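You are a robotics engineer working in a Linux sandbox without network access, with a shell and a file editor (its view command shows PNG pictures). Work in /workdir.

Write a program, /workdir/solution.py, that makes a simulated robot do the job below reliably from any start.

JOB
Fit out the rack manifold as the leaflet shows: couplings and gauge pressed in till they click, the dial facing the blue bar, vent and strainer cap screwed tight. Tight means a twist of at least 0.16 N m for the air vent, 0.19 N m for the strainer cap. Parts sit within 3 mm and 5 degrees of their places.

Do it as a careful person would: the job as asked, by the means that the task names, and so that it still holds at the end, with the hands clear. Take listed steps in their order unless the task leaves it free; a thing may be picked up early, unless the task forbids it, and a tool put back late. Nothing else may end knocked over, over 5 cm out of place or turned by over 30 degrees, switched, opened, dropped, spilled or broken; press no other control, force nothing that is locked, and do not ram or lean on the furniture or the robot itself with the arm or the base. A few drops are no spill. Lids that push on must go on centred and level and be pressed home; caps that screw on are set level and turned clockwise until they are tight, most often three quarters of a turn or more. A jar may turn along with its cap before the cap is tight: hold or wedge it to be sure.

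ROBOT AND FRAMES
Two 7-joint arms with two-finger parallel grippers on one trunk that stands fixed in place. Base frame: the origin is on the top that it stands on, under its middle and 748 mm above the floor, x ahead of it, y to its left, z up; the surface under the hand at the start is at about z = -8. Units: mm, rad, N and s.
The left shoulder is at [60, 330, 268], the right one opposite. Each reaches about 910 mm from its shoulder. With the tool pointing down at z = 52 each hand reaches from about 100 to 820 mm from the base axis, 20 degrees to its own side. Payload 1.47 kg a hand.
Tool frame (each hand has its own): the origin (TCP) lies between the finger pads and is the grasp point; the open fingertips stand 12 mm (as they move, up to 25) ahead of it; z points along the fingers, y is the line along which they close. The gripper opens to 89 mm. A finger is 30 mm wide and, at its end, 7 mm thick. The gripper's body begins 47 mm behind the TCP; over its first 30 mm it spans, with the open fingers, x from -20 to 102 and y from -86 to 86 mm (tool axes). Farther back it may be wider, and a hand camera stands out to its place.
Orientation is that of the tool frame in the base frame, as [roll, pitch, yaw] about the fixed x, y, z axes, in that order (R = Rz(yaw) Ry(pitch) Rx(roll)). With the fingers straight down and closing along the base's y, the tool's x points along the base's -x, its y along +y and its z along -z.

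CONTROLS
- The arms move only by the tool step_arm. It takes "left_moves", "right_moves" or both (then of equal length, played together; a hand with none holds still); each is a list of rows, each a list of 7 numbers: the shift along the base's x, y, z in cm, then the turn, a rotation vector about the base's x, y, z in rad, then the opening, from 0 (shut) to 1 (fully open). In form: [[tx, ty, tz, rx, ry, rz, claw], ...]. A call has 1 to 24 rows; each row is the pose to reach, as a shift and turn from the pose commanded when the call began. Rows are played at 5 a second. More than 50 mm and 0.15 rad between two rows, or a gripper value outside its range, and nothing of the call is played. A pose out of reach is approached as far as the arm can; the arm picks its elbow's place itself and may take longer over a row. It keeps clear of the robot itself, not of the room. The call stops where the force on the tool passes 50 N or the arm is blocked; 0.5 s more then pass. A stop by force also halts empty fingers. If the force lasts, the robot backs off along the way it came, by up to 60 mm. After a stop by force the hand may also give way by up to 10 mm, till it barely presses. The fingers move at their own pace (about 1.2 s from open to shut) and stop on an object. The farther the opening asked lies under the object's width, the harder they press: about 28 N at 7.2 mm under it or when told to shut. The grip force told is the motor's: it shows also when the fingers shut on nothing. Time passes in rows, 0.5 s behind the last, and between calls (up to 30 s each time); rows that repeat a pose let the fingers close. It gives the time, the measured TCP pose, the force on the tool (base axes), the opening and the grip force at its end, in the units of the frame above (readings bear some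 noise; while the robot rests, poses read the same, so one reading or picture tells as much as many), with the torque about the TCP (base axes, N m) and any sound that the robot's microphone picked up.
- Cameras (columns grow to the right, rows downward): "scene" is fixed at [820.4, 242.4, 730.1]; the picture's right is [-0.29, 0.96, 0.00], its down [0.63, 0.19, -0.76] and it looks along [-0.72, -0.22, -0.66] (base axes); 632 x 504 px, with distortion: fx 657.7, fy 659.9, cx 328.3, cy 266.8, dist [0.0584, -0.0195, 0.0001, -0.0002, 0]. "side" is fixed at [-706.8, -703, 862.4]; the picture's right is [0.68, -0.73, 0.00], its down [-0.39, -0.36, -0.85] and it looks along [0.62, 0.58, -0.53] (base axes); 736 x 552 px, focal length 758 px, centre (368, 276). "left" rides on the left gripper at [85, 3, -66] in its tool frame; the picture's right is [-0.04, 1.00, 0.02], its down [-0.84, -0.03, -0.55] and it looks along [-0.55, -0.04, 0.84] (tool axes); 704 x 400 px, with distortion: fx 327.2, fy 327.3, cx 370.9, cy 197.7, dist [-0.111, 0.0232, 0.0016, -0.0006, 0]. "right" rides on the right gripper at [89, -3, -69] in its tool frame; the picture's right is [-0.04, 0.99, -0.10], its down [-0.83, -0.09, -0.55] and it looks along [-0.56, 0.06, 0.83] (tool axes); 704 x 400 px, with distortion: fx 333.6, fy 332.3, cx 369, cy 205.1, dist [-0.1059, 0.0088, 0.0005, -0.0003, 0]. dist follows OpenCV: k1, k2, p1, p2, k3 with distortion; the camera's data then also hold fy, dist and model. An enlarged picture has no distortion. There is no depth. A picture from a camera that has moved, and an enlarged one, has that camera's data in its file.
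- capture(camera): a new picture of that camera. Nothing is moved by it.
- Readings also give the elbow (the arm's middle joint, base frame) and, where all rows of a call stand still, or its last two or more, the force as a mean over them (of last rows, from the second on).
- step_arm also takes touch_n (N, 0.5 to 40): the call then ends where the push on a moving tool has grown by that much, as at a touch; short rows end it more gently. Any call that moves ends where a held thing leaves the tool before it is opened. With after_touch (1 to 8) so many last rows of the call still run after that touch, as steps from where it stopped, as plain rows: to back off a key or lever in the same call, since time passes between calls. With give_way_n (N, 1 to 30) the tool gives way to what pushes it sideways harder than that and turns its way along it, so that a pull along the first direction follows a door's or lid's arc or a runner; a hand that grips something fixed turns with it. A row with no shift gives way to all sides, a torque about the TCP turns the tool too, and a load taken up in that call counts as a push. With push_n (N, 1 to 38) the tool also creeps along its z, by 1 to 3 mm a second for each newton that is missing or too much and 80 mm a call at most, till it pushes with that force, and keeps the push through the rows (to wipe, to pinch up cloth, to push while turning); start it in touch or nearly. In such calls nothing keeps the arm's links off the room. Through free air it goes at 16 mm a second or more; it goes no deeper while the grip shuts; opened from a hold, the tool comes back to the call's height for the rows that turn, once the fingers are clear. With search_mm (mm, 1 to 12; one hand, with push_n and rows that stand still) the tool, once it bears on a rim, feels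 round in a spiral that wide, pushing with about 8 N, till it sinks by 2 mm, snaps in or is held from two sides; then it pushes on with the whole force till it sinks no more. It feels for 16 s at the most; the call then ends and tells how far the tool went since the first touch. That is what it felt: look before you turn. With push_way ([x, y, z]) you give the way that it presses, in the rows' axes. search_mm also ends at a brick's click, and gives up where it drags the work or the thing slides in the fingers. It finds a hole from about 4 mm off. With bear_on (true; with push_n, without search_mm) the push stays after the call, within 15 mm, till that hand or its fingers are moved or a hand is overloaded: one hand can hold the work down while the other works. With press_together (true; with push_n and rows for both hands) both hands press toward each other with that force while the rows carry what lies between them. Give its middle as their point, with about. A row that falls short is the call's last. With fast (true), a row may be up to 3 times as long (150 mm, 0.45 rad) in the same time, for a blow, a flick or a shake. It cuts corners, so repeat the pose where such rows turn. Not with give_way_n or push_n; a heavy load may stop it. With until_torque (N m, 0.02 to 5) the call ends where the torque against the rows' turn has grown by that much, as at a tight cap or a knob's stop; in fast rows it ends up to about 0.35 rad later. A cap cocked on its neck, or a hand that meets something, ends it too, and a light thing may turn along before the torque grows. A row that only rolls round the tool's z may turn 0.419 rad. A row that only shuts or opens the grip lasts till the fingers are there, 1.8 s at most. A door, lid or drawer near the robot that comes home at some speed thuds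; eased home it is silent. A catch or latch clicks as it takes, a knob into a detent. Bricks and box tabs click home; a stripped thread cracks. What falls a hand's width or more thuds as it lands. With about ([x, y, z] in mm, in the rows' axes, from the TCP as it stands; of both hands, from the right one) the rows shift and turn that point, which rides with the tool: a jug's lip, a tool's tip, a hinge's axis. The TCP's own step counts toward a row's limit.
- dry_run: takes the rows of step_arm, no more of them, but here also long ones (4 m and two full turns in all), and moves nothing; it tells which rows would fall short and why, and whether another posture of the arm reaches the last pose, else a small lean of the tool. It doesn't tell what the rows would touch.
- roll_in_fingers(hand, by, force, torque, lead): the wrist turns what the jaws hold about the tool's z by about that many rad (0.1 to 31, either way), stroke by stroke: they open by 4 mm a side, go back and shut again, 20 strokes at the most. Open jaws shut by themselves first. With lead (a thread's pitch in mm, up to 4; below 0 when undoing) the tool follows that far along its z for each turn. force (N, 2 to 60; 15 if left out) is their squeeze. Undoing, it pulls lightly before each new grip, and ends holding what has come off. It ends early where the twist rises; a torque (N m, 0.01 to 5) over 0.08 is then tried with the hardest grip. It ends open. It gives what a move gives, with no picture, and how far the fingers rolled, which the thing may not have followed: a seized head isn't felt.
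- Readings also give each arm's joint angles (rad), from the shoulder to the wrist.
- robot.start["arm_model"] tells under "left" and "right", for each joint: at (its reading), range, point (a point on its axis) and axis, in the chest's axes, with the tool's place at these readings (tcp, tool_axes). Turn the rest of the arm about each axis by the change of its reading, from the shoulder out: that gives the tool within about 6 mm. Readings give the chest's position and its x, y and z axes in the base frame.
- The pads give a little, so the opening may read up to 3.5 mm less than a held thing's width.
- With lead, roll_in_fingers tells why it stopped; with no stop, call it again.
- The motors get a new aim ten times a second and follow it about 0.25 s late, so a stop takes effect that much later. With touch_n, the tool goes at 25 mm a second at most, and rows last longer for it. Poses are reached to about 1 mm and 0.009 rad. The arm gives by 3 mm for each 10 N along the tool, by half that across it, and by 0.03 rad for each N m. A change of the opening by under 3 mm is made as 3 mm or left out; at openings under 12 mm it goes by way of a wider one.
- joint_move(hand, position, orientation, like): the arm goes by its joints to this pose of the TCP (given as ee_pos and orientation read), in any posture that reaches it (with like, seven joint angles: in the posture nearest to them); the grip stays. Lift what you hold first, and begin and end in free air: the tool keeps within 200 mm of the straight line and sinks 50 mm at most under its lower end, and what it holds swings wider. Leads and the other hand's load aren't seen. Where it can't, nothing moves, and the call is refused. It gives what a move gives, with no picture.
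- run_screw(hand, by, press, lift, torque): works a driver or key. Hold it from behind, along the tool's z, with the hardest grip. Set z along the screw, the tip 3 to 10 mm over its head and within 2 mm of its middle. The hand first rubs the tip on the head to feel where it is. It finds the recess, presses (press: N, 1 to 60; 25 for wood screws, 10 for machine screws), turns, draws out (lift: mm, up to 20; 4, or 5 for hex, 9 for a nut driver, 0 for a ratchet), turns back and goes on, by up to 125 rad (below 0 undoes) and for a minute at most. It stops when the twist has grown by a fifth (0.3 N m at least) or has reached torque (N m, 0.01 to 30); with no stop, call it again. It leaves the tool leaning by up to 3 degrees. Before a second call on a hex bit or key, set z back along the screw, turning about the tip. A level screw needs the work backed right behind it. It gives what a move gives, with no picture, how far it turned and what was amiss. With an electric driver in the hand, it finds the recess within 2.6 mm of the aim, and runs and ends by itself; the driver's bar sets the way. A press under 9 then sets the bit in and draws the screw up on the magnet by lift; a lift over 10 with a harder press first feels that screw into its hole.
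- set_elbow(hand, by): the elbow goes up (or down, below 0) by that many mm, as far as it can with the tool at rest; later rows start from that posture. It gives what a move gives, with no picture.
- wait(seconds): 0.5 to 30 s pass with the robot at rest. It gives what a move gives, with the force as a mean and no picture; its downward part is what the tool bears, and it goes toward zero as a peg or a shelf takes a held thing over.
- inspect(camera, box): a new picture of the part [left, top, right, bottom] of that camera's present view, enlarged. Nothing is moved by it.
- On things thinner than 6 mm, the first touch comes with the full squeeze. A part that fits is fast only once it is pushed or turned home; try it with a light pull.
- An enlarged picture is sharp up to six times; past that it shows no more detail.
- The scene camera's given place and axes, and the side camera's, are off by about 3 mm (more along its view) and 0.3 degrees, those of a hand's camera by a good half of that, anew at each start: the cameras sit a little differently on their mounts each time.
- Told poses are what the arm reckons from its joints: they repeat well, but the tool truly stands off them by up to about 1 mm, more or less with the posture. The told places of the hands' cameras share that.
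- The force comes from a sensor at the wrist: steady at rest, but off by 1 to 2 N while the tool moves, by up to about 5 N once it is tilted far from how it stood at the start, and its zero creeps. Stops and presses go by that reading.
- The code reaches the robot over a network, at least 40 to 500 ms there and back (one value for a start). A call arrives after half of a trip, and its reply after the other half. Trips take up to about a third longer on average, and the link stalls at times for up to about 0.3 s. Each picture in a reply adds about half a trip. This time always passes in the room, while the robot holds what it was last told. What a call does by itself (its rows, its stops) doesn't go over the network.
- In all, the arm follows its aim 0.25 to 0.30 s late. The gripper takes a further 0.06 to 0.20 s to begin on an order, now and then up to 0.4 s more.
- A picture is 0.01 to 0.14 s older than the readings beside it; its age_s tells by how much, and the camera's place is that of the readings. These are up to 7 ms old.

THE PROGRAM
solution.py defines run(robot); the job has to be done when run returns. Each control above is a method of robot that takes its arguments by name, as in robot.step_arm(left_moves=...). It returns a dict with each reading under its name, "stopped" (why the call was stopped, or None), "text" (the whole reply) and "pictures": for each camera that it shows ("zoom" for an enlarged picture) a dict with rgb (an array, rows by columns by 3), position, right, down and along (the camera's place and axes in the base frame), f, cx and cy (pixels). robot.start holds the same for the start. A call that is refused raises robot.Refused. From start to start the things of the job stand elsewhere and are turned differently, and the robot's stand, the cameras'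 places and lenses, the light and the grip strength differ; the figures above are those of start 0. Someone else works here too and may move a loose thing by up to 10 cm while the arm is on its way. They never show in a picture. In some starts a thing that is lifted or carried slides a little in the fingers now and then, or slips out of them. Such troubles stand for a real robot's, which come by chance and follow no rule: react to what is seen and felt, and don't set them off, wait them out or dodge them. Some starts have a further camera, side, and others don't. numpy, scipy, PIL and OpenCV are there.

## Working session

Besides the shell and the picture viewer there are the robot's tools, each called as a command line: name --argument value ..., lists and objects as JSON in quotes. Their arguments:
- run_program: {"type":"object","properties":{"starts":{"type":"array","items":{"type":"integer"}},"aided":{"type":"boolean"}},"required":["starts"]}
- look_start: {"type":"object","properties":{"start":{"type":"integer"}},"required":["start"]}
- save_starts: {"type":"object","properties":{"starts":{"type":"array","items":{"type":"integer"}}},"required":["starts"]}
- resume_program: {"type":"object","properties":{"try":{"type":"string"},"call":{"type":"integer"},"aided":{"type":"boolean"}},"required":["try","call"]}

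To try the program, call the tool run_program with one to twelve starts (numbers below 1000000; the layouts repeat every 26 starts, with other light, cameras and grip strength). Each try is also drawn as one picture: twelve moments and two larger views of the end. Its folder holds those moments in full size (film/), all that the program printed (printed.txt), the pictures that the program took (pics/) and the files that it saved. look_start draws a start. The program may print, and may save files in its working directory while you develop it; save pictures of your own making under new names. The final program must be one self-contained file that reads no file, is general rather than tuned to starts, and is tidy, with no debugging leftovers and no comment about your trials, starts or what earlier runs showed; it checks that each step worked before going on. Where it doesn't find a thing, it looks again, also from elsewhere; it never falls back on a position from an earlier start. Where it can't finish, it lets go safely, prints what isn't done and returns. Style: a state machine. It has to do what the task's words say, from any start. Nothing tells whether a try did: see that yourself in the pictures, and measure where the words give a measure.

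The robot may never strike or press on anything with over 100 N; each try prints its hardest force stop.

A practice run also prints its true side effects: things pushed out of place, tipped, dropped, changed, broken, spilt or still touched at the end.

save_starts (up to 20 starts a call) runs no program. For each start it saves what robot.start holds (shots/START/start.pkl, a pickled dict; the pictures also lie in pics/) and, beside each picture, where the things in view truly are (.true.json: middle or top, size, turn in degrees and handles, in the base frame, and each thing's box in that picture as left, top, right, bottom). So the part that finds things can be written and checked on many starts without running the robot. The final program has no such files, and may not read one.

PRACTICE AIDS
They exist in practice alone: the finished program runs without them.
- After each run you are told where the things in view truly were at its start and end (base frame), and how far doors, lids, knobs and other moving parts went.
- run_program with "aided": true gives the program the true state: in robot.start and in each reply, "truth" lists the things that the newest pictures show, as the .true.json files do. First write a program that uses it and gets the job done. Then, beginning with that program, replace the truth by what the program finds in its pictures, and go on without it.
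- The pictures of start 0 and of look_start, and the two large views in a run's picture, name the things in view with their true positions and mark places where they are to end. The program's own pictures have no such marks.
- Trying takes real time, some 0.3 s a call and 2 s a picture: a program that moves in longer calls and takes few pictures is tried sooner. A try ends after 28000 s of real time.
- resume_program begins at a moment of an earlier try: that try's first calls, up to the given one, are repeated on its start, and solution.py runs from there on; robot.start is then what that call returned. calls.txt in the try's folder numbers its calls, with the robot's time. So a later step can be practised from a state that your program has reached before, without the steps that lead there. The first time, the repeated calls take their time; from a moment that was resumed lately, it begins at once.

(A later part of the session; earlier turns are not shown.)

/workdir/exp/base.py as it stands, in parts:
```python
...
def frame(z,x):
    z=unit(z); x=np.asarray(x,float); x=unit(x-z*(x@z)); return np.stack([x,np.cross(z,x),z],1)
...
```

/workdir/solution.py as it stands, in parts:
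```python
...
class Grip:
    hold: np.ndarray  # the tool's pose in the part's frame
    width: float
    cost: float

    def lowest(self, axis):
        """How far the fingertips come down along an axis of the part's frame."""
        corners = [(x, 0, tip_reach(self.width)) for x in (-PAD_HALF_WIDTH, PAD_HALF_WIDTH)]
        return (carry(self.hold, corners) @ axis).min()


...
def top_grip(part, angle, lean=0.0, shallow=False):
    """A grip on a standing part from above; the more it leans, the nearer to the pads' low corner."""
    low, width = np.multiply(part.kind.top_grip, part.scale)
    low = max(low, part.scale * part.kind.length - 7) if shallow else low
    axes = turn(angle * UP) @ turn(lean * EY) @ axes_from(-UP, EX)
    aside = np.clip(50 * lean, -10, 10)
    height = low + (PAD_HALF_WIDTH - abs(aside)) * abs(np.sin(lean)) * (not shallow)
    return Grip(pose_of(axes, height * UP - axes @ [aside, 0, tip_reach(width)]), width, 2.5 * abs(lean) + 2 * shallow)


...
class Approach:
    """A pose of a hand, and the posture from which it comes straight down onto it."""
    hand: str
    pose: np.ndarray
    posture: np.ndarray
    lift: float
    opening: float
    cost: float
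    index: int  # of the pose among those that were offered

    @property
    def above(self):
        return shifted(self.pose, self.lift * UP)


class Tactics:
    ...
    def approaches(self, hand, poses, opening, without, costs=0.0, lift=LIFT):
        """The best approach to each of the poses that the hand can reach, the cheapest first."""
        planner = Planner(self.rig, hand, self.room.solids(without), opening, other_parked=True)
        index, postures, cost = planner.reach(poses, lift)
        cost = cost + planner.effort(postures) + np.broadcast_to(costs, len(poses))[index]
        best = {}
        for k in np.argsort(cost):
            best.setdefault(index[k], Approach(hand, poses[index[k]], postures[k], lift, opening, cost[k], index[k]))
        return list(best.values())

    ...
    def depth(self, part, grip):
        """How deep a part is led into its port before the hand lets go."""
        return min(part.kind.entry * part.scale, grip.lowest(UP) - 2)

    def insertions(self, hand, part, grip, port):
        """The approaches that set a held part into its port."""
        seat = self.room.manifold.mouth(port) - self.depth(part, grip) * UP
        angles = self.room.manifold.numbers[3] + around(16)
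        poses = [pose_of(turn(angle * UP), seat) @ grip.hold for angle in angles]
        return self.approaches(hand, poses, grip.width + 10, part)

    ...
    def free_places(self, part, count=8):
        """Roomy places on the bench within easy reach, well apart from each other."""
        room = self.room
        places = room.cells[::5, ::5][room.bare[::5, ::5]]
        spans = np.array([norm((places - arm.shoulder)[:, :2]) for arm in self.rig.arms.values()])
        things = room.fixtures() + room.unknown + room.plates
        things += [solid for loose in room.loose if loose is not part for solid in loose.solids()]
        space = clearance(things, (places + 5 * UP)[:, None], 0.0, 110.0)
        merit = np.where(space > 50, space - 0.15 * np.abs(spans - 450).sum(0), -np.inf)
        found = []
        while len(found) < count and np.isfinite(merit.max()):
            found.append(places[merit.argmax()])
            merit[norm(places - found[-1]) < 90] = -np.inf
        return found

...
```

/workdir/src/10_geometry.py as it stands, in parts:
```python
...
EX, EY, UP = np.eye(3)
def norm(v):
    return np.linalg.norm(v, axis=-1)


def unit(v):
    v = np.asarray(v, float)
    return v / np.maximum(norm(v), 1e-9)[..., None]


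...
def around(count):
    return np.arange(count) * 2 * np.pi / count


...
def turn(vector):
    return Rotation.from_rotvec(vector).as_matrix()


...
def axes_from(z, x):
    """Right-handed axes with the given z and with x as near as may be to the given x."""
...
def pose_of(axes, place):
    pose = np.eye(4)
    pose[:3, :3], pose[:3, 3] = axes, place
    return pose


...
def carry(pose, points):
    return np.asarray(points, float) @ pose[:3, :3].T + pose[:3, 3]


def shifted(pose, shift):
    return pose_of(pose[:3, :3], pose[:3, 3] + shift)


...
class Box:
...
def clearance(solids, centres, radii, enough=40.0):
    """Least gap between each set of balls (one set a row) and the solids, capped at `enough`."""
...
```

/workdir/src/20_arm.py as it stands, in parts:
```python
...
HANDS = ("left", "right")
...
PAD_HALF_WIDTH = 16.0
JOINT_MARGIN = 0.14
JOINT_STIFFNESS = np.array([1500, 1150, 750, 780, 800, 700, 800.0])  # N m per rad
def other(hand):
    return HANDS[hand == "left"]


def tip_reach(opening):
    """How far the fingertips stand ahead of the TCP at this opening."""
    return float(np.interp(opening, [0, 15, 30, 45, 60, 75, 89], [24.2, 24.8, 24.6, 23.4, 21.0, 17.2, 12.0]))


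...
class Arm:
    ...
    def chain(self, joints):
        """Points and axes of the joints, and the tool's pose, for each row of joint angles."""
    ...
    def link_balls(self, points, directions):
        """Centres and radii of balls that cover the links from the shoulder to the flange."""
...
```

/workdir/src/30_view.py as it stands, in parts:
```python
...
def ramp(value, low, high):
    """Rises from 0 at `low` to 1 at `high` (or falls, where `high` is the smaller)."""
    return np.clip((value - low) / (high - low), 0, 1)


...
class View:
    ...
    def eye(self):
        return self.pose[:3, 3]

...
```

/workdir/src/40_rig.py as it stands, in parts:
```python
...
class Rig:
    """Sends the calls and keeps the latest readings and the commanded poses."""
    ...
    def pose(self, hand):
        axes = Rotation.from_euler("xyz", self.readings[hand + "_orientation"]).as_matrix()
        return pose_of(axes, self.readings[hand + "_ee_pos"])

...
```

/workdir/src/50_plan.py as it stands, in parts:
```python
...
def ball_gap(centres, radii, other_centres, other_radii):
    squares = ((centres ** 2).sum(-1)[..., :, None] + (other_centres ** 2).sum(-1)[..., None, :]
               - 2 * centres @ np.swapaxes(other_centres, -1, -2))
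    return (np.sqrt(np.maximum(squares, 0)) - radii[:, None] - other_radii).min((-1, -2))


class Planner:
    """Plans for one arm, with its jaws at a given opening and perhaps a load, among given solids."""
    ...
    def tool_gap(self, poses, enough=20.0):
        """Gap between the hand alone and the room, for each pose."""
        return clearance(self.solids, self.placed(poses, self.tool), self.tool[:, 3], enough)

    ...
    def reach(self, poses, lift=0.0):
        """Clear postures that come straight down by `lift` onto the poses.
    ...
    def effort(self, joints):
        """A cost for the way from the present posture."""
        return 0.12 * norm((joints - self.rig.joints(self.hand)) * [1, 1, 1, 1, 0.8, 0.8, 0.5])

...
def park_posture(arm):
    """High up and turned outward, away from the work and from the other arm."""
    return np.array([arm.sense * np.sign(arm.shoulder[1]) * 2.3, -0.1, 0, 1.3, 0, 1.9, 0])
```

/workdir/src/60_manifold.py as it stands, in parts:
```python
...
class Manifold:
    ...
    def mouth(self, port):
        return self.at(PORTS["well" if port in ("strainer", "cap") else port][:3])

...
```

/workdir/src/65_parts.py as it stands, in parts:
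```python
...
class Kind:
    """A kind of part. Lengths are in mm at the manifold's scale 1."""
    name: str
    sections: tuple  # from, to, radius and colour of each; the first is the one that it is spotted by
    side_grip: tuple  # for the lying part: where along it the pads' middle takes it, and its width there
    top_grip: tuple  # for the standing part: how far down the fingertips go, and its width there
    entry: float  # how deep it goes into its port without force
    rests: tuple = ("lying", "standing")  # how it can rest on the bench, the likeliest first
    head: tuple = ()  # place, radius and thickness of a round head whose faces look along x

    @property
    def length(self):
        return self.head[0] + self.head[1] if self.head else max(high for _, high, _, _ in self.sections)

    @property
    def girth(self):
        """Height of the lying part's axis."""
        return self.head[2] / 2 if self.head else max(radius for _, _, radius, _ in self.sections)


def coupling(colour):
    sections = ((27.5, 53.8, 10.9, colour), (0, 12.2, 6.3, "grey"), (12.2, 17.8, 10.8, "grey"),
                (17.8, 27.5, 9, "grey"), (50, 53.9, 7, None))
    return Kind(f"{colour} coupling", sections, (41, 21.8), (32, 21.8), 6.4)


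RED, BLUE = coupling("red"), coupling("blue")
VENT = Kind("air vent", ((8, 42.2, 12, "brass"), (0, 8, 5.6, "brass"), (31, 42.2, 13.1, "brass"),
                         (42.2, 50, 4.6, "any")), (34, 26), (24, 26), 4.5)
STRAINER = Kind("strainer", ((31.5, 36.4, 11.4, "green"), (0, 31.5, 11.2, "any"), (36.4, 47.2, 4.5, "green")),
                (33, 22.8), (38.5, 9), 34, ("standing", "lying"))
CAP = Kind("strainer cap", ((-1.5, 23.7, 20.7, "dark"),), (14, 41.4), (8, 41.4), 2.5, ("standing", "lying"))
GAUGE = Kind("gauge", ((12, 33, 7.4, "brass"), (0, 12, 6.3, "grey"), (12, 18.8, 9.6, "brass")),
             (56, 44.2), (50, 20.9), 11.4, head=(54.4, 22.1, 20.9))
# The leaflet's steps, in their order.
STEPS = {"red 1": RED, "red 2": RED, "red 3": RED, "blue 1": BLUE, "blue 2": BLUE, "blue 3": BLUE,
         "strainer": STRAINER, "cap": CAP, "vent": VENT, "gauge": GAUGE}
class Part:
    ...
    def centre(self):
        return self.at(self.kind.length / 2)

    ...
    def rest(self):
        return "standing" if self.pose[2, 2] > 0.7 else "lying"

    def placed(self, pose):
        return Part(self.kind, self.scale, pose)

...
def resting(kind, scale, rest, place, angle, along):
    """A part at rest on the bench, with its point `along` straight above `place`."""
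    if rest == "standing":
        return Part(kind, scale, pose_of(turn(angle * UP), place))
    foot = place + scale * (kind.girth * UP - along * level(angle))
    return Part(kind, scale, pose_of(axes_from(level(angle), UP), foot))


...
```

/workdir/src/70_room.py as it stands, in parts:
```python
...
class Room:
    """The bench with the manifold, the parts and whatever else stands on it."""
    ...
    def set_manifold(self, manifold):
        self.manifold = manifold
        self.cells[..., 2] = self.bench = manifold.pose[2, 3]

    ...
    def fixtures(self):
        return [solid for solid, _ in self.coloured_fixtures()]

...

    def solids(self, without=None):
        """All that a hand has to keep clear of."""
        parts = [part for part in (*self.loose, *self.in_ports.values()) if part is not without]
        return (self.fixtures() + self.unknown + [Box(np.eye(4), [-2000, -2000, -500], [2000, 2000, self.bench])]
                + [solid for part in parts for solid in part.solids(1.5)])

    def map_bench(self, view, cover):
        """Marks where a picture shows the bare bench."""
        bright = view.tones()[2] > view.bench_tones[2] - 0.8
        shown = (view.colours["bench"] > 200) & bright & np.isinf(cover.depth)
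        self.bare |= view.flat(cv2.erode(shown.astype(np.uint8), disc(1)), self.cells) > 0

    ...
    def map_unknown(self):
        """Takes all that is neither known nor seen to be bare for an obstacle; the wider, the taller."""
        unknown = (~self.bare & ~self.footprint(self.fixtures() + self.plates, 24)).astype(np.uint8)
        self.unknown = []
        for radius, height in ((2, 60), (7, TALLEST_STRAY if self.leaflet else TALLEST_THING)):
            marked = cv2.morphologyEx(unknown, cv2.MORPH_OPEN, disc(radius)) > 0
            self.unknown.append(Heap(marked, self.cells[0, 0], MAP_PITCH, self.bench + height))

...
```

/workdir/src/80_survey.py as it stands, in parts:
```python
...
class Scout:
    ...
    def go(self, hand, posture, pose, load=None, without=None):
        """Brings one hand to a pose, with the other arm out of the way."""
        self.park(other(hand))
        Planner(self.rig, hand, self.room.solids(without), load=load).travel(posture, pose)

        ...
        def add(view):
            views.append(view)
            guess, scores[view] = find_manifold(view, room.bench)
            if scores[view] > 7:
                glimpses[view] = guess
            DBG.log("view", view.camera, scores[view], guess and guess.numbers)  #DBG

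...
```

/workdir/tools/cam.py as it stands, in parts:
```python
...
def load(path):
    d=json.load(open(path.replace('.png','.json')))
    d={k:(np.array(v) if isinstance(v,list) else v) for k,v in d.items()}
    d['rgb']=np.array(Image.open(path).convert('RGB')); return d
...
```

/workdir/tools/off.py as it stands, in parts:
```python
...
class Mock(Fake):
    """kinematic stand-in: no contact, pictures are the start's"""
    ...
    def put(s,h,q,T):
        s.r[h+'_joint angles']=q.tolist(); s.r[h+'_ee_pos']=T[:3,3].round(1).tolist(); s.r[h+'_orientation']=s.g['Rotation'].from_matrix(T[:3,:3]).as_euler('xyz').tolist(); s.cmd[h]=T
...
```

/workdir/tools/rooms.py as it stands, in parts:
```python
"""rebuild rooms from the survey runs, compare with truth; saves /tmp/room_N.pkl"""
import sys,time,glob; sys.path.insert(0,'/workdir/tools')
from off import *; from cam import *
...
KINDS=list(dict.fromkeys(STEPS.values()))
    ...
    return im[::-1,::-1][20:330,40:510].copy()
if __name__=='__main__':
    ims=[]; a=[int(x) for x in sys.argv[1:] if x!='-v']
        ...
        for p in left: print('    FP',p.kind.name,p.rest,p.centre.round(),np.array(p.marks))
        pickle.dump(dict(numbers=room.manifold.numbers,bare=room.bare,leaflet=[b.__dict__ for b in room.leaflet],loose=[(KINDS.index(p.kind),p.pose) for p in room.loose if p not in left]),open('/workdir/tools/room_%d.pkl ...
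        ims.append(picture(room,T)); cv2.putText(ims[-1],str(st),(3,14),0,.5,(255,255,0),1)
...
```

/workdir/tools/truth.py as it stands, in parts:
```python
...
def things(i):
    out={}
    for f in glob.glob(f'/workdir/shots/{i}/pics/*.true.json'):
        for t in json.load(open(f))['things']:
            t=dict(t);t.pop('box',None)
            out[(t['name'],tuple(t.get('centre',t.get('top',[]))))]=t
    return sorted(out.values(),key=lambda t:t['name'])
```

View /workdir/view/m1.png

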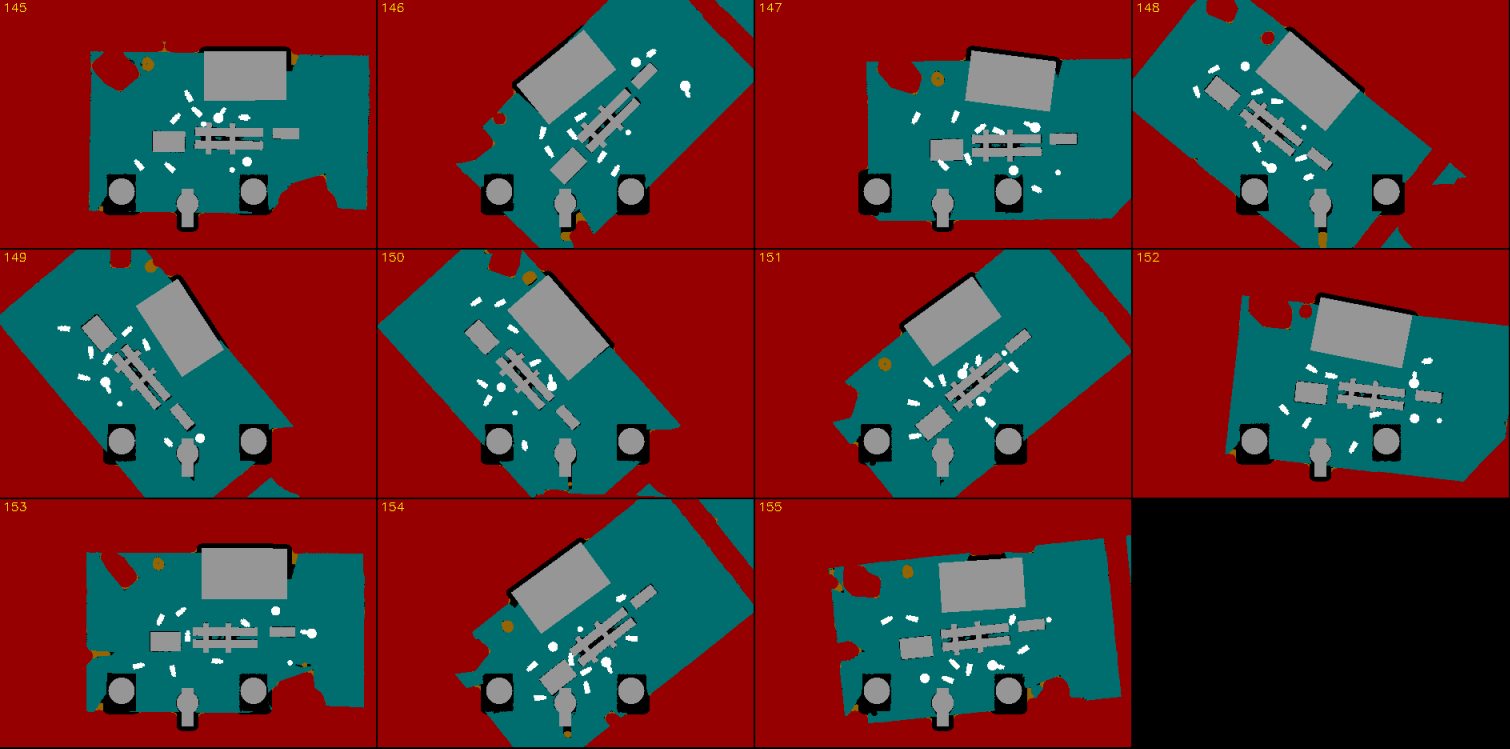

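```bash
cd /workdir && python3 - <<'EOF'
import re
p='src/65_parts.py'; s=open(p).read()
s=s.replace('''    side_grip: tuple  # for the lying part: where along it the pads' middle takes it, and its width there
''','''    side_grips: tuple  # for the lying part, the best first: where along it the pads take it, and its width there
''')
s=s.replace('''    return Kind(f"{colour} coupling", sections, (41, 21.8), (32, 21.8), 6.4)''','''    return Kind(f"{colour} coupling", sections, tuple((along, 21.8) for along in (41, 34, 48, 25, 15, 8)), (32, 21.8), 6.4)''')
s=s.replace('''(42.2, 50, 4.6, "any")), (34, 26), (24, 26), 4.5)''','''(42.2, 50, 4.6, "any")), ((33, 26), (27, 26), (20, 26), (40, 26), (12, 24)), (24, 26), 4.5)''')
s=s.replace("(33, 22.8), (38.5, 9)","((34, 22.8), (20, 22.8), (8, 22.8)), (38.5, 9)")
s=s.replace("(14, 41.4), (8, 41.4)","((18, 41.4), (11, 41.4)), (8, 41.4)")
s=s.replace("(56, 44.2), (50, 20.9)","((54.4, 44.2), (49, 44.2), (60, 44.2), (13, 19.2)), (50, 20.9)")
open(p,'w').write(s)
p='src/70_room.py'; s=open(p).read()
a=s.index('    def solids(self, without=None):'); b=s.index('    def map_bench')
s=s[:a]+'''    def things(self, without=None):
        """All that stands on the bench."""
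        parts = [part for part in (*self.loose, *self.in_ports.values()) if part is not without]
        return self.fixtures() + self.unknown + [solid for part in parts for solid in part.solids(1.0)]

    def solids(self, without=None):
        """All that a hand has to keep clear of."""
        return self.things(without) + [Box(np.eye(4), [-2000, -2000, -500], [2000, 2000, self.bench])]

'''+s[b:]
open(p,'w').write(s)
EOF
cat > src/75_grips.py <<'EOF'
# ----------------------------------------------------------------------------
# Choice of grips, hands and resting places
# ----------------------------------------------------------------------------
BENCH_GAP = 1.5  # between the fingers and the bench, in a grip on a lying part
LIFT = 70.0


@dataclass
class Grip:
    hold: np.ndarray  # the tool's pose in the part's frame
    width: float
    cost: float

    def lowest(self, axis, spare=0.0):
        """How far the fingertips come down along an axis of the part's frame."""
        corners = [(x, side * ((self.width + spare) / 2 + 7), tip_reach(self.width))
                   for x in (-PAD_HALF_WIDTH, PAD_HALF_WIDTH) for side in (-1, 1)]
        return (carry(self.hold, corners) @ axis).min()

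    @property
    def leaves_foot_free(self):
        return self.hold[2, 2] < 0.1 and self.lowest(UP) > 6


def pinches(part):
    """Where a lying part can be pinched: the point, the closing line, the width, and a cost."""
    kind, found = part.kind, []
    for rank, (along, width) in enumerate(kind.side_grips):
        rolls = (0,) if kind.head else (0, -0.22, 0.22)
        found += [(along * UP, turn(roll * UP) @ EY, width, 0.25 * rank + 3 * abs(roll)) for roll in rolls]
    if kind.head:
        ways = [(kind.head[0], turn(angle * EX) @ EY, 2 * kind.head[1]) for angle in (-0.5, -0.25, 0.25, 0.5)]
        found += [(along * UP, line, width, 0.3 + abs(line[2])) for along, line, width in ways]
    else:
        found += [(kind.length / 2 * UP + aside * EY, UP, kind.length, 1 + abs(aside) / 10) for aside in (0, -5, 5, -9, 9)]
    return [(point * part.scale, line, width * part.scale, cost) for point, line, width, cost in found]


def side_grips(part):
    """Grips on a lying part, as deep as the bench allows, with the pinch in the middle of the pads' low end."""
    grips = []
    for point, line, width, cost in pinches(part):
        down, across = unit(line * line[0] - EX), unit(np.cross(EX, line))
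        for lean in np.radians([0, 20, -20, 35, -35, 45, -45, 55, -55, 64, -64]):
            way = np.cos(lean) * down + np.sin(lean) * across
            for side in (-1, 1):
                grip = Grip(pose_of(axes_from(way, np.cross(side * line, way)), point), width,
                            cost + 0.2 * abs(lean) + 2 * max(abs(lean) - 1, 0))
                depth = (part.kind.girth * part.scale - BENCH_GAP + grip.lowest(EX, 12)) / -down[0]
                corner = tip_reach(width) * way + depth * down
                edge = np.cos(lean) * across - np.sin(lean) * down
                cuts = [corner + end * PAD_HALF_WIDTH * edge for end in (-1, 1)]
                cuts = [cut - (way if cut @ down > 0 else edge) * (cut @ down) / ((way if cut @ down > 0 else edge) @ down)
                        for cut in cuts]
                grip.hold[:3, 3] += depth * down - np.mean(cuts, 0)
                if norm(cuts[1] - cuts[0]) > 2 * abs(point[1]) + 7:
                    grips.append(grip)
    return grips


def top_grip(part, angle, lean=0.0, shallow=False):
    """A grip on a standing part from above; the more it leans, the nearer to the pads' low corner."""
    low, width = np.multiply(part.kind.top_grip, part.scale)
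    low = max(low, part.scale * part.kind.length - 7) if shallow else low
    axes = turn(angle * UP) @ turn(lean * EY) @ axes_from(-UP, EX)
    aside = np.clip(50 * lean, -10, 10)
    height = low + (PAD_HALF_WIDTH - abs(aside)) * abs(np.sin(lean)) * (not shallow)
    return Grip(pose_of(axes, height * UP - axes @ [aside, 0, tip_reach(width)]), width, 2.5 * abs(lean) + 2 * shallow)


def grips_on(part):
    """The grips on a part as it rests, the cheapest first."""
    if part.rest == "lying":
        grips = side_grips(part)
    else:
        angles = around(2) + np.pi / 2 if part.kind.head else around(16)
        grips = [top_grip(part, angle, lean, shallow) for angle in angles for lean in (0, -0.2, 0.2, -0.5, 0.5, -0.8, 0.8)
                 for shallow in (False, True)[:2 if part.kind in (RED, BLUE) else 1]]
    return sorted(grips, key=lambda grip: grip.cost)


@dataclass
class Approach:
    """A pose of a hand, and the posture from which it comes straight down onto it."""
    hand: str
    pose: np.ndarray
    posture: np.ndarray
    lift: float
    opening: float
    cost: float
    index: int  # of the pose among those that were offered
    grip: Grip = None

    @property
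    def above(self):
        return shifted(self.pose, self.lift * UP)


class Tactics:
    def __init__(self, rig, room):
        self.rig, self.room = rig, room

    def approaches(self, hand, poses, opening, without, costs=0.0, lift=LIFT, enough=np.inf):
        """The best approach to each of the poses that the hand can reach, the cheapest first."""
        poses = np.reshape(poses, (-1, 4, 4))
        planner = Planner(self.rig, hand, self.room.solids(without), opening, other_parked=True)
        gaps = Planner(self.rig, hand, self.room.things(without), opening).tool_gap(poses, 12.0)
        costs = costs + 2 * ramp(gaps, 4, 0) + ramp(gaps, 12, 0)
        untried = [k for k in np.argsort(costs) if gaps[k] > 0]
        found = {}
        while untried and len(found) < enough:
            batch, untried = np.array(untried[:32]), untried[32:]
            index, postures, cost = planner.reach(poses[batch], lift)
            index, cost = batch[index], cost + planner.effort(postures) + costs[batch[index]]
            for k in np.argsort(cost):
                found.setdefault(index[k], Approach(hand, poses[index[k]], postures[k], lift, opening, cost[k], index[k]))
        return sorted(found.values(), key=lambda approach: approach.cost)

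    def picks(self, part, grips, hands=HANDS):
        """Some good approaches that take a part by one of the grips, the cheapest first."""
        found = {}
        for hand in hands:
            for width in {grip.width for grip in grips}:
                alike = [grip for grip in grips if grip.width == width]
                for spare, cost in ((17, 0.0), (8, 1.2)):
                    for approach in self.approaches(hand, [part.pose @ grip.hold for grip in alike], width + spare, part,
                                                    [grip.cost + cost for grip in alike], enough=6):
                        approach.grip = alike[approach.index]
                        rival = found.setdefault((hand, width, approach.index), approach)
                        found[hand, width, approach.index] = min(rival, approach, key=lambda pick: pick.cost)
        return sorted(found.values(), key=lambda pick: pick.cost)

    def depth(self, part, grip):
        """How deep a part is led into its port before the hand lets go."""
        return min(part.kind.entry * part.scale, grip.lowest(UP) - 2)

    def insertions(self, hand, part, grip, port):
        """The approaches that set a held part into its port."""
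        seat = self.room.manifold.mouth(port) - self.depth(part, grip) * UP
        angles = self.room.manifold.numbers[3] + around(16)
        poses = [pose_of(turn(angle * UP), seat) @ grip.hold for angle in angles]
        return self.approaches(hand, poses, grip.width + 10, part)

    def direct(self, part, port):
        """The best pick after which the same hand can set the part into its port, with the cost of both; or None."""
        best = None
        grips = [grip for grip in grips_on(part) if grip.leaves_foot_free]
        for hand in HANDS:
            for pick in self.picks(part, grips, [hand])[:6]:
                if best is None or pick.cost + 0.8 < best.cost:
                    pick.cost += min((way.cost for way in self.insertions(hand, part, pick.grip, port)), default=np.inf)
                    best = pick if pick.cost < (best.cost if best else np.inf) else best
        return best

    def free_places(self, part, count=8):
        """Roomy places on the bench within easy reach, well apart from each other."""
        room = self.room
        places = room.cells[::5, ::5][room.bare[::5, ::5]]
        spans = np.array([norm((places - arm.shoulder)[:, :2]) for arm in self.rig.arms.values()])
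        space = clearance(room.things(part) + room.plates, (places + 5 * UP)[:, None], 0.0, 110.0)
        merit = np.where(space > 50, space - 0.15 * np.abs(spans - 450).sum(0), -np.inf)
        found = []
        while len(found) < count and np.isfinite(merit.max()):
            found.append(places[merit.argmax()])
            merit[norm(places - found[-1]) < 90] = -np.inf
        return found

    def rests(self, part, port):
        """The part as it could be put down at free places, and what it would cost to take it on to its port."""
        rests = [resting(part.kind, part.scale, part.rest, place, angle, part.kind.length / 2)
                 for place in self.free_places(part) for angle in around(8)]
        onward = np.full(len(rests), 30.0)
        grips = [top_grip(part, np.pi / 2, lean) for lean in (0, -0.5, 0.5)]
        if part.rest == "lying":
            grips = [grip for grip in grips_on(part) if grip.hold[2, 2] < -0.7 and grip.hold[0, 0] > 0][:2]
        for hand in HANDS if port else ():
            for grip in grips:
                insertions = self.insertions(hand, part, grip, port) if grip.cost + 3 < onward.min() else []
                poses = [rest.pose @ grip.hold for rest in rests] if insertions else []
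                for approach in self.approaches(hand, poses, grip.width + 40, part, grip.cost) if poses else []:
                    onward[approach.index] = min(onward[approach.index], approach.cost + insertions[0].cost)
        return rests, onward

    def put_downs(self, hand, part, grip, rests, onward):
        return self.approaches(hand, [rest.pose @ grip.hold for rest in rests], grip.width + 17, part, onward, enough=1)

    def relay(self, part, port):
        """The best pick that lets the part be put down where it is easier to take; or None."""
        picks = self.picks(part, grips_on(part))[:8]
        rests = self.rests(part, port) if picks else None
        best = None
        for pick in picks:
            if best is None or best.cost > 30:
                downs = self.put_downs(pick.hand, part, pick.grip, *rests)
                pick.cost += min((down.cost for down in downs), default=np.inf)
                best = pick if pick.cost < (best.cost if best else np.inf) else best
        return best
EOF
cat > tools/plan1.py <<'EOF'
import sys; sys.path.insert(0,'/workdir/tools')
from rooms import *
def load_room(l):
    d=pickle.load(open('/workdir/tools/room_%d.pkl'%l,'rb')); mk=Mock(l,g); rig=Rig(mk); room=Room(rig); room.set_manifold(Manifold(*d['numbers'])); room.bare=d['bare']
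    for b in d['leaflet']: B=Box.__new__(Box); B.__dict__.update(b); room.leaflet.append(B)
    room.loose=[Part(KINDS[k],room.manifold.scale,p) for k,p in d['loose']]; room.map_unknown()
    for h in HANDS: q=park_posture(rig.arms[h]); mk.put(h,q,rig.arms[h].chain(q[None])[2][0])
    rig.readings.update(mk.r); return rig,room
if __name__=='__main__':
  for l in map(int,sys.argv[1:]):
    rig,room=load_room(l); T=Tactics(rig,room); M=room.manifold; out=[]; t0=time.time()
    for port,K in STEPS.items():
        ps=[p for p in room.loose if p.kind is K]; ds={p:T.direct(p,port) for p in ps}; p=min(ps,key=lambda p:ds[p].cost if ds[p] else 99); txt=''
        if not ds[p]:
            for p in ps:
                r=T.relay(p,port)
                if r:
                    rs=T.rests(p,port); d=T.put_downs(r.hand,p,r.grip,*rs)[0]
                    txt='R%s%.0f/%.0f>'%(r.hand[0],r.cost-d.cost,r.grip.width); p.pose=rs[0][d.index].pose; ds[p]=T.direct(p,port); break
            else: txt='NONE(%s %s)'%(port,[(len(T.picks(p,grips_on(p))),p.centre.round().tolist()) for p in ps])
        if ds[p]: txt+='%s%.0f'%(ds[p].hand[0],ds[p].cost)
        room.loose.remove(p); p.pose=pose_of(turn((M.numbers[3]-np.pi/2)*UP),M.mouth(port)-K.entry*UP); room.in_ports[port]=p
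        if K is not STRAINER:
            n=[len(T.approaches(h,[p.pose@top_grip(p,a).hold for a in around(12)],K.top_grip[1]+12 if K not in(RED,BLUE) else 0,p,lift=40)) for h in HANDS]
            if max(n)<(1 if K in(RED,BLUE) else 12): txt+='!%s d%.0f'%(n,min(norm((p.centre-a.shoulder)[:2]) for a in rig.arms.values()))
        out.append(txt)
    print(l,'%.0fs'%(time.time()-t0),*out,flush=True)
EOF
export OMP_NUM_THREADS=1 OPENBLAS_NUM_THREADS=1; (python3 tools/plan1.py $(seq 0 12) > /tmp/a.txt 2>&1 & python3 tools/plan1.py $(seq 13 25) > /tmp/b.txt 2>&1; wait); cat /tmp/a.txt /tmp/b.txt
```

```text
0 20s r2 r3 r3 r4 Rl7/22>l3 Rr2/22>l2 l2 l1 Rl2/51>l2![11, 2] d179 Rl2/45>l2
1 16s l2 r2 r2 l2 Rr2/22>l3 NONE(blue 3 [(0, [147.0, -301.0, 2.0])]) r3 r3![0, 9] d208 r2 Rr3/45>l2
2 15s l2 r3 r2 l2 l3 l3 l3 r2 r2 r1
3 14s l2 r2 l9 l2 l2 Rl2/22>l3 l3 r6![0, 2] d170 r3![0, 1] d187 r1
4 16s l2 r2 l6 r2 l2 l2 l2 r3![10, 2] d186 l3![0, 0] d170 r2
5 16s r2 l2 r8 l2 r4 Rl2/23>l3 r4 r3 r2 Rr3/46>r1
6 15s l3 l4 Rl2/56>l2 l2 l2 l3 r2 l1 r4 r1
7 21s r2 r2 Rl2/55>l2 r2 l9 Rr2/22>l2 r3 r2 l2 Rr2/20>r2
8 19s l2 Rr3/24>l2 Rr8/58>l2 l2 r4 Rr2/58>l2 l3 l1 r2![10, 2] d207 r1
9 11s l2 r2 r7 l2 l2 l4 l2 l1![10, 2] d185 r2![0, 0] d201 r1
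10 13s l2 l3 l4 r2 r3 l3 r3 l1 r3 r4
11 11s l2 r2 l5 l2 l7 r9 l4 r3![11, 11] d211 r3![10, 11] d208 r2
12 16s r3 r3 l3 l2 l2 r3 l2 r2 r5 l2
13 13s l2 r3 l3 l2 l3 r4 r2 l2 r2 l4
14 15s l2 l3 l3 r2 l2 r2 r4 r2 r3![10, 2] d199 NONE(gauge [(0, [187.0, -259.0, 8.0])])
15 20s r2 l3 l3 l2 r2 l4 l2 l1 r2 Rr1/48>l1
16 18s l2 l2 r4 l2 Rr2/24>r3 Rl1/24>l2 l2 r1 r2 r1![0, 11] d451
17 17s l2 l3 Rr3/24>r2 l2 l6 Rl3/24>r3 Rr1/10> NONE(cap [(0, [166.0, -354.0, 2.0])])![0, 0] d203 Rr2/28>r2 r8
18 13s l2 l2 l3 l2 r3 l3 r2 l1 l3 r2
19 16s l2 l3 Rl2/58>l2 l2 l3 r3 r2 l2 Rr1/28>l2 l1
20 18s l2 r2 Rl1/23>l2 l2 r3 Rr3/23>l3 r2 r1 r2 Rr2/20>l2
21 17s l2 r2 Rr2/58>l2 l2 r8 Rl2/23>r2 r2 l4 r2 Rr5/21>l1
22 13s l2 l2 r2 l2 l4 r4 Rr1/9>l2 r3![10, 0] d191 r2![0, 0] d186 r3
23 14s l2 r2 r5 l2 l3 l5 r3 r2 r5 r1
24 17s r2 r2 r3 r3 l4 NONE(blue 3 [(0, [218.0, -29.0, 5.0])]) l2 l1 l2 Rl2/48>l1
25 12s l2 l2 l2 r2 l2 l3 r3 r2 r3 r3
```

```bash
cd /workdir && cat > tools/why2.py <<'EOF'
import sys; sys.path.insert(0,'/workdir/tools')
from plan1 import *
def parts_of_gap(self,joints):
    points, directions, poses = self.arm.chain(joints)
    links, link_radii = self.arm.link_balls(points, directions)
    outer = np.concatenate([links[:, 11:], self.placed(poses, self.rough_tool)], 1)
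    radii = np.r_[link_radii[11:], self.rough_tool[:, 3]]
    return np.array([clearance(self.columns, outer, radii, 50.0),
                  ball_gap(outer[:, 2:], radii[2:], links[:, :6], link_radii[:6]) - 18,
                  ball_gap(outer[:, 8:], radii[8:], links[:, 9:12], link_radii[9:12]) - 10,
                  ball_gap(outer, radii, *self.partner) - 14,
                  ball_gap(links[:, 5:11], link_radii[5:11], *self.partner) - 14,self.tool_gap(poses), clearance(self.solids, links[:, 5:], link_radii[5:] + 10, 50.0)]).T
def report(rig,room,p,poses,w):
    for h in HANDS:
        P=Planner(rig,h,room.solids(p),w,other_parked=True); poses=np.array(poses); tg=P.tool_gap(poses)
        g['JOINT_MARGIN']=-0.3; idx,q=P.arm.postures(poses); g['JOINT_MARGIN']=.14
        if not len(idx): print(h,'no ik'); continue
        G=np.c_[parts_of_gap(P,q),(P.arm.room(q)-.14)*100]; seen=set()
        for k in np.argsort(-G.min(1)):
            if idx[k] in seen: continue
            seen.add(idx[k]); print('  ',h[0],idx[k],G[k].round(),q[k])
            if len(seen)>3: break
if __name__=='__main__':
  for l,port in ((9,'vent'),(4,'vent'),(17,'cap'),(3,'cap')):
    rig,room=load_room(l); M=room.manifold; K=STEPS[port]; room.loose=[]
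    if l==9: print(rig.arms['right'].low,rig.arms['right'].high, 'col,shoulder,forearm,partner,partner2,tool,links,joint')
    p=Part(K,M.scale,pose_of(np.eye(3),M.mouth(port)-K.entry*UP)); print(l,port,p.centre)
    report(rig,room,p,[p.pose@top_grip(p,a).hold for a in around(12)],K.top_grip[1]+12)
  for l,c in ((1,(147,-301)),(14,(187,-259)),(17,(166,-354)),(24,(218,-29))):
    rig,room=load_room(l); p=min(room.loose,key=lambda p:norm(p.centre[:2]-c)); room.loose=[p]; print(l,p.kind.name,p.centre)
    gs=grips_on(p)
    for w in {x.width for x in gs}:
        poses=np.array([p.pose@x.hold for x in gs if x.width==w]); tg=Planner(rig,'left',room.solids(p),w+8).tool_gap(poses); print(' w',w,tg.max(),(tg>0).sum())
        if tg.max()>-3: report(rig,room,p,poses[tg>-3],w+8)
EOF
python3 tools/why2.py
```

```text
[-3.05 -2.02 -3.05 -0.05 -3.05 -1.66 -3.05] [3.05 2.06 3.05 3.16 3.05 3.11 3.05] col,shoulder,forearm,partner,partner2,tool,links,joint
9 vent [ 248.84 -397.73   82.34]
left no ik
   r 9 [ 50.  45. 187. 617. 610.  20.  50.  -2.] [ 0.4  -1.23 -0.9   3.03 -0.87  1.3   1.89]
   r 8 [ 50.  45. 192. 627. 610.  20.  50.  -2.] [ 0.4  -1.23 -0.9   3.03 -0.87  1.3   2.41]
   r 3 [ 50.  45. 192. 568. 610.  20.  50.  -2.] [ 0.4  -1.23 -0.9   3.03 -0.87  1.3  -1.25]
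   r 2 [ 50.  45. 192. 599. 610.  20.  50.  -2.] [ 0.4  -1.23 -0.9   3.03 -0.87  1.3  -0.73]
4 vent [ 229.09 -343.6    74.6 ]
   l 2 [ 37. 278. 195.  -1. 170.  20.  50.  58.] [ 1.37  0.96 -0.09  0.97  0.08  1.21  2.34]
   l 8 [ 37. 278. 195.  -2. 170.  20.  50.  88.] [ 1.37  0.96 -0.09  0.97  0.08  1.21 -0.8 ]
   l 3 [ 31. 280. 195.  -2. 178.  20.  50.  -0.] [ 1.3   0.96  0.05  0.97 -0.05  1.21  2.92]
   l 0 [ 32. 288. 193.  -2. 213.  20.  50.  86.] [ 1.05  1.04  0.58  0.95 -0.51  1.28  1.53]
   r 3 [ 31.  48. 119. 500. 590.  20.  50.  24.] [ 0.95 -0.45 -0.78  2.78  2.68 -0.75  2.14]
   r 9 [ 31.  35. 119. 500. 590.  20.  50.  24.] [ 0.95 -0.45 -0.78  2.78  2.68 -0.75 -1.  ]
   r 10 [ 40.  14. 179. 561. 633.  20.  41. -12.] [ 0.54 -1.41 -0.85  3.14 -0.85  1.41  1.58]
   r 4 [ 40.  14. 189. 520. 633.  20.  41. -12.] [ 0.54 -1.41 -0.85  3.14 -0.85  1.41 -1.56]
17 cap [ 258.34 -374.24   88.77]
left no ik
   r 8 [ 50.  48. 192. 606. 626.  12.  50.  -1.] [ 0.54 -1.22 -0.9   3.02 -0.87  1.3   2.54]
   r 2 [ 50.  48. 193. 574. 625.  12.  50.  -1.] [ 0.54 -1.22 -0.9   3.02 -0.87  1.3  -0.6 ]
   r 9 [ 50.  48. 189. 597. 626.  12.  50.  -1.] [ 0.54 -1.22 -0.9   3.02 -0.87  1.3   2.02]
   r 3 [ 50.  48. 193. 549. 626.  12.  50.  -1.] [ 0.54 -1.23 -0.9   3.02 -0.87  1.3  -1.13]
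3 cap [ 227.55 -358.42   87.77]
   l 11 [ 35. 266. 178.  -7. 185.  13.  43.  -4.] [ 1.34  1.45  0.59  0.04 -0.59  1.66  0.84]
   l 2 [ 28. 262. 178.  -7. 176.  13.  50.  -5.] [ 1.33  1.45 -0.56  0.04  0.56  1.66  2.35]
   l 4 [ 38. 266. 154.  -7. 186.  13.  39.  -5.] [ 1.34  1.45  0.69  0.04 -0.69  1.66 -2.82]
   l 3 [ 24. 262. 153.  -7. 176.  13.  50.  -5.] [ 1.33  1.45 -0.66  0.04  0.66  1.66  2.87]
   r 9 [ 24.  20. 182. 573. 625.  13.  48. -10.] [ 0.47 -1.43 -0.82  3.12 -0.82  1.45  2.03]
   r 3 [ 24.  20. 187. 533. 625.  13.  48. -10.] [ 0.47 -1.43 -0.82  3.12 -0.81  1.45 -1.12]
   r 8 [ 28.  19. 188. 583. 625.  13.  48. -10.] [ 0.47 -1.43 -0.82  3.12 -0.81  1.44  2.55]
   r 2 [ 28.  19. 187. 557. 625.  13.  48. -10.] [ 0.47 -1.43 -0.81  3.12 -0.81  1.44 -0.59]
1 blue coupling [ 147.35 -301.41    2.18]
 w 22.413561862467613 3.767752806429951 77
   l 104 [ -5. 181. 198. 100. 243.   4.  27.  -2.] [ 1.11  0.63  0.25  2.12  2.86  0.69 -2.93]
   l 100 [ -6. 197. 193.  89. 231.   4.  50.  14.] [ 1.18  0.61  0.21  2.01  2.75  0.43 -2.78]
   l 97 [ -7. 153. 142. 108. 280.   3.  19.  43.] [ 0.67  0.89  0.81  2.19  0.28 -0.49  2.48]
   l 98 [ -7. 153. 142.  74. 280.   4.  20.  83.] [ 0.67  0.89  0.81  2.19  0.28 -0.49 -0.66]
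   r 104 [ -5.  93. 195. 292. 291.   3.  26.  29.] [ 1.94  0.42 -0.62  2.69 -0.07  1.2   2.62]
   r 100 [ -6.  82. 197. 304. 328.   4.  50.  22.] [ 2.18  0.29 -0.93  2.8  -0.06  1.1   2.58]
   r 98 [ -7.  75. 198. 328. 407.   4.  50.  11.] [ 1.32 -0.03 -0.24  2.91 -0.32  1.05  2.74]
   r 97 [ -7.  84. 198. 328. 407.  -2.  50.  11.] [ 1.32 -0.03 -0.24  2.91 -0.32  1.05 -0.41]
 w 55.41701763243139 -1.7385651825134438 0
   l 0 [-21. 258. 196.  55. 209.  -2.  50.  82.] [ 1.13  0.97  0.16  1.26  0.51  1.13 -2.09]
   r 0 [-28.  43. 199. 515. 504.  -8.  50. -20.] [ 0.13 -0.19  0.06  3.01  0.09  0.93 -3.11]
14 gauge [ 186.71 -259.16    7.53]
 w 20.514061118052783 1.5158990113439872 1
   l 0 [-27. 265. 196. -42. 166.   1. -17.  49.] [ 1.51  0.84 -0.13  1.39 -0.17  1.17  2.42]
   r 0 [-53. -69. 159. 456. 566.   1. -43. -26.] [ 1.34 -0.64 -0.36  3.28  2.01 -0.27 -1.98]
 w 47.22507819885068 3.4184480451567483 14
   l 20 [ 14. 161. 149.  74. 299.   3.  40.  82.] [ 0.62  0.85  0.76  2.2   0.13 -0.4  -0.87]
   l 6 [  6. 248. 199.   4. 189.   3.  22.  36.] [ 1.37  0.74  0.01  1.59 -0.01  0.81  2.56]
   l 2 [  3. 243. 199.  10. 185.   3.  27.  68.] [ 1.46  0.73 -0.11  1.61  0.1   0.8   2.23]
   l 13 [ 31. 235. 199.  77. 229.   1.  50. 118.] [1.08 0.73 0.24 1.66 0.28 0.74 1.47]
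   r 15 [ 14.  64. 198. 362. 497.  -1.  50.   4.] [ 1.69 -0.29 -0.88  2.97 -0.61  1.03 -0.02]
   r 16 [ 14.  10. 199. 362. 414.  -1.  50.   1.] [ 0.12 -0.32  0.9   3.01 -0.04  0.88  2.68]
   r 21 [ 14.  88. 197. 315. 325.  -1.  50.   8.] [ 1.97  0.31 -0.86  2.74 -0.11  1.11  2.83]
   r 19 [ 14.  37. 198. 334. 407.  -2.  50.  16.] [-0.22 -0.    1.19  2.86 -0.36  1.04 -0.14]
17 strainer cap [ 165.67 -354.13    2.48]
 w 45.266996249594875 8.7681673338056 23
   l 17 [ -8. 243. 198.  34. 187.  -1.  50. 105.] [ 1.29  0.87  0.05  1.45  0.66  0.67 -1.54]
   l 22 [-13. 203. 173.  40. 264.   4.  50.  94.] [ 0.73  0.98  0.79  1.8   0.6  -0.04 -1.51]
   l 16 [-15. 258. 195.  33. 154.   2.  50.  88.] [ 1.48  1.04 -0.36  1.14  0.92  1.13 -1.92]
   l 6 [ -9. 264. 197. -15. 141.   7.  11.  86.] [ 1.62  1.06 -0.45  1.09  0.68  1.09  1.45]
   r 23 [-10.   0. 197. 638. 494.  -4.  50.   5.] [-1.98 -0.16  1.    2.97  0.58  1.08  0.04]
   r 21 [-10.  44. 199. 604. 514.   9.  50.   1.] [-0.29 -0.14 -0.79  2.99  0.33  0.98 -2.9 ]
   r 17 [ -8.  25. 195. 510. 619.  -1.  39. -12.] [ 0.99 -0.67 -1.    3.1  -0.88  1.18 -3.04]
   r 14 [-11.   6. 199. 552. 443.   0.  21. -12.] [-0.8  -0.45  0.18  3.14  0.41  0.93 -2.94]
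24 blue coupling [217.51 -28.7    4.9 ]
 w 58.40220305873947 -7.881257664609375 0
 w 23.620928138785164 -2.1101405823482224 0
   l 3 [ 50. 173. 193. 125. 271.  -2.  16.  71.] [ 0.83  0.51  0.78  2.31 -1.19  1.28 -0.67]
   l 2 [ 50. 173. 193. 125. 271.  -2.  16.  45.] [ 0.83  0.51  0.78  2.31 -1.19  1.28  2.47]
   l 0 [ 50. 145. 199. 173. 319.  -3.  16.  37.] [ 0.71  0.3   0.72  2.49 -1.24  0.86  2.55]
   l 1 [ 50. 145. 199. 173. 319.  -3.  16.  53.] [ 0.71  0.3   0.72  2.49 -1.24  0.86 -0.59]
   r 2 [ 50.  -1. 170. 300. 385.  -2.  16.   4.] [-0.02 -0.87  1.78  2.98 -0.35 -0.09  2.23]
   r 3 [ 50. 105. 197. 264. 361.  -2.  17.  14.] [ 2.78  0.14 -1.29  2.83 -1.66  0.61 -0.05]
   r 1 [ 50. 125. 193. 256. 355.  -2.  17.  26.] [ 2.65  0.17 -1.31  2.76 -1.26  0.44 -0.68]
   r 0 [ 50. 125. 193. 256. 355.  -2.  17.  26.] [ 2.65  0.17 -1.31  2.76 -1.26  0.44  2.47]
```

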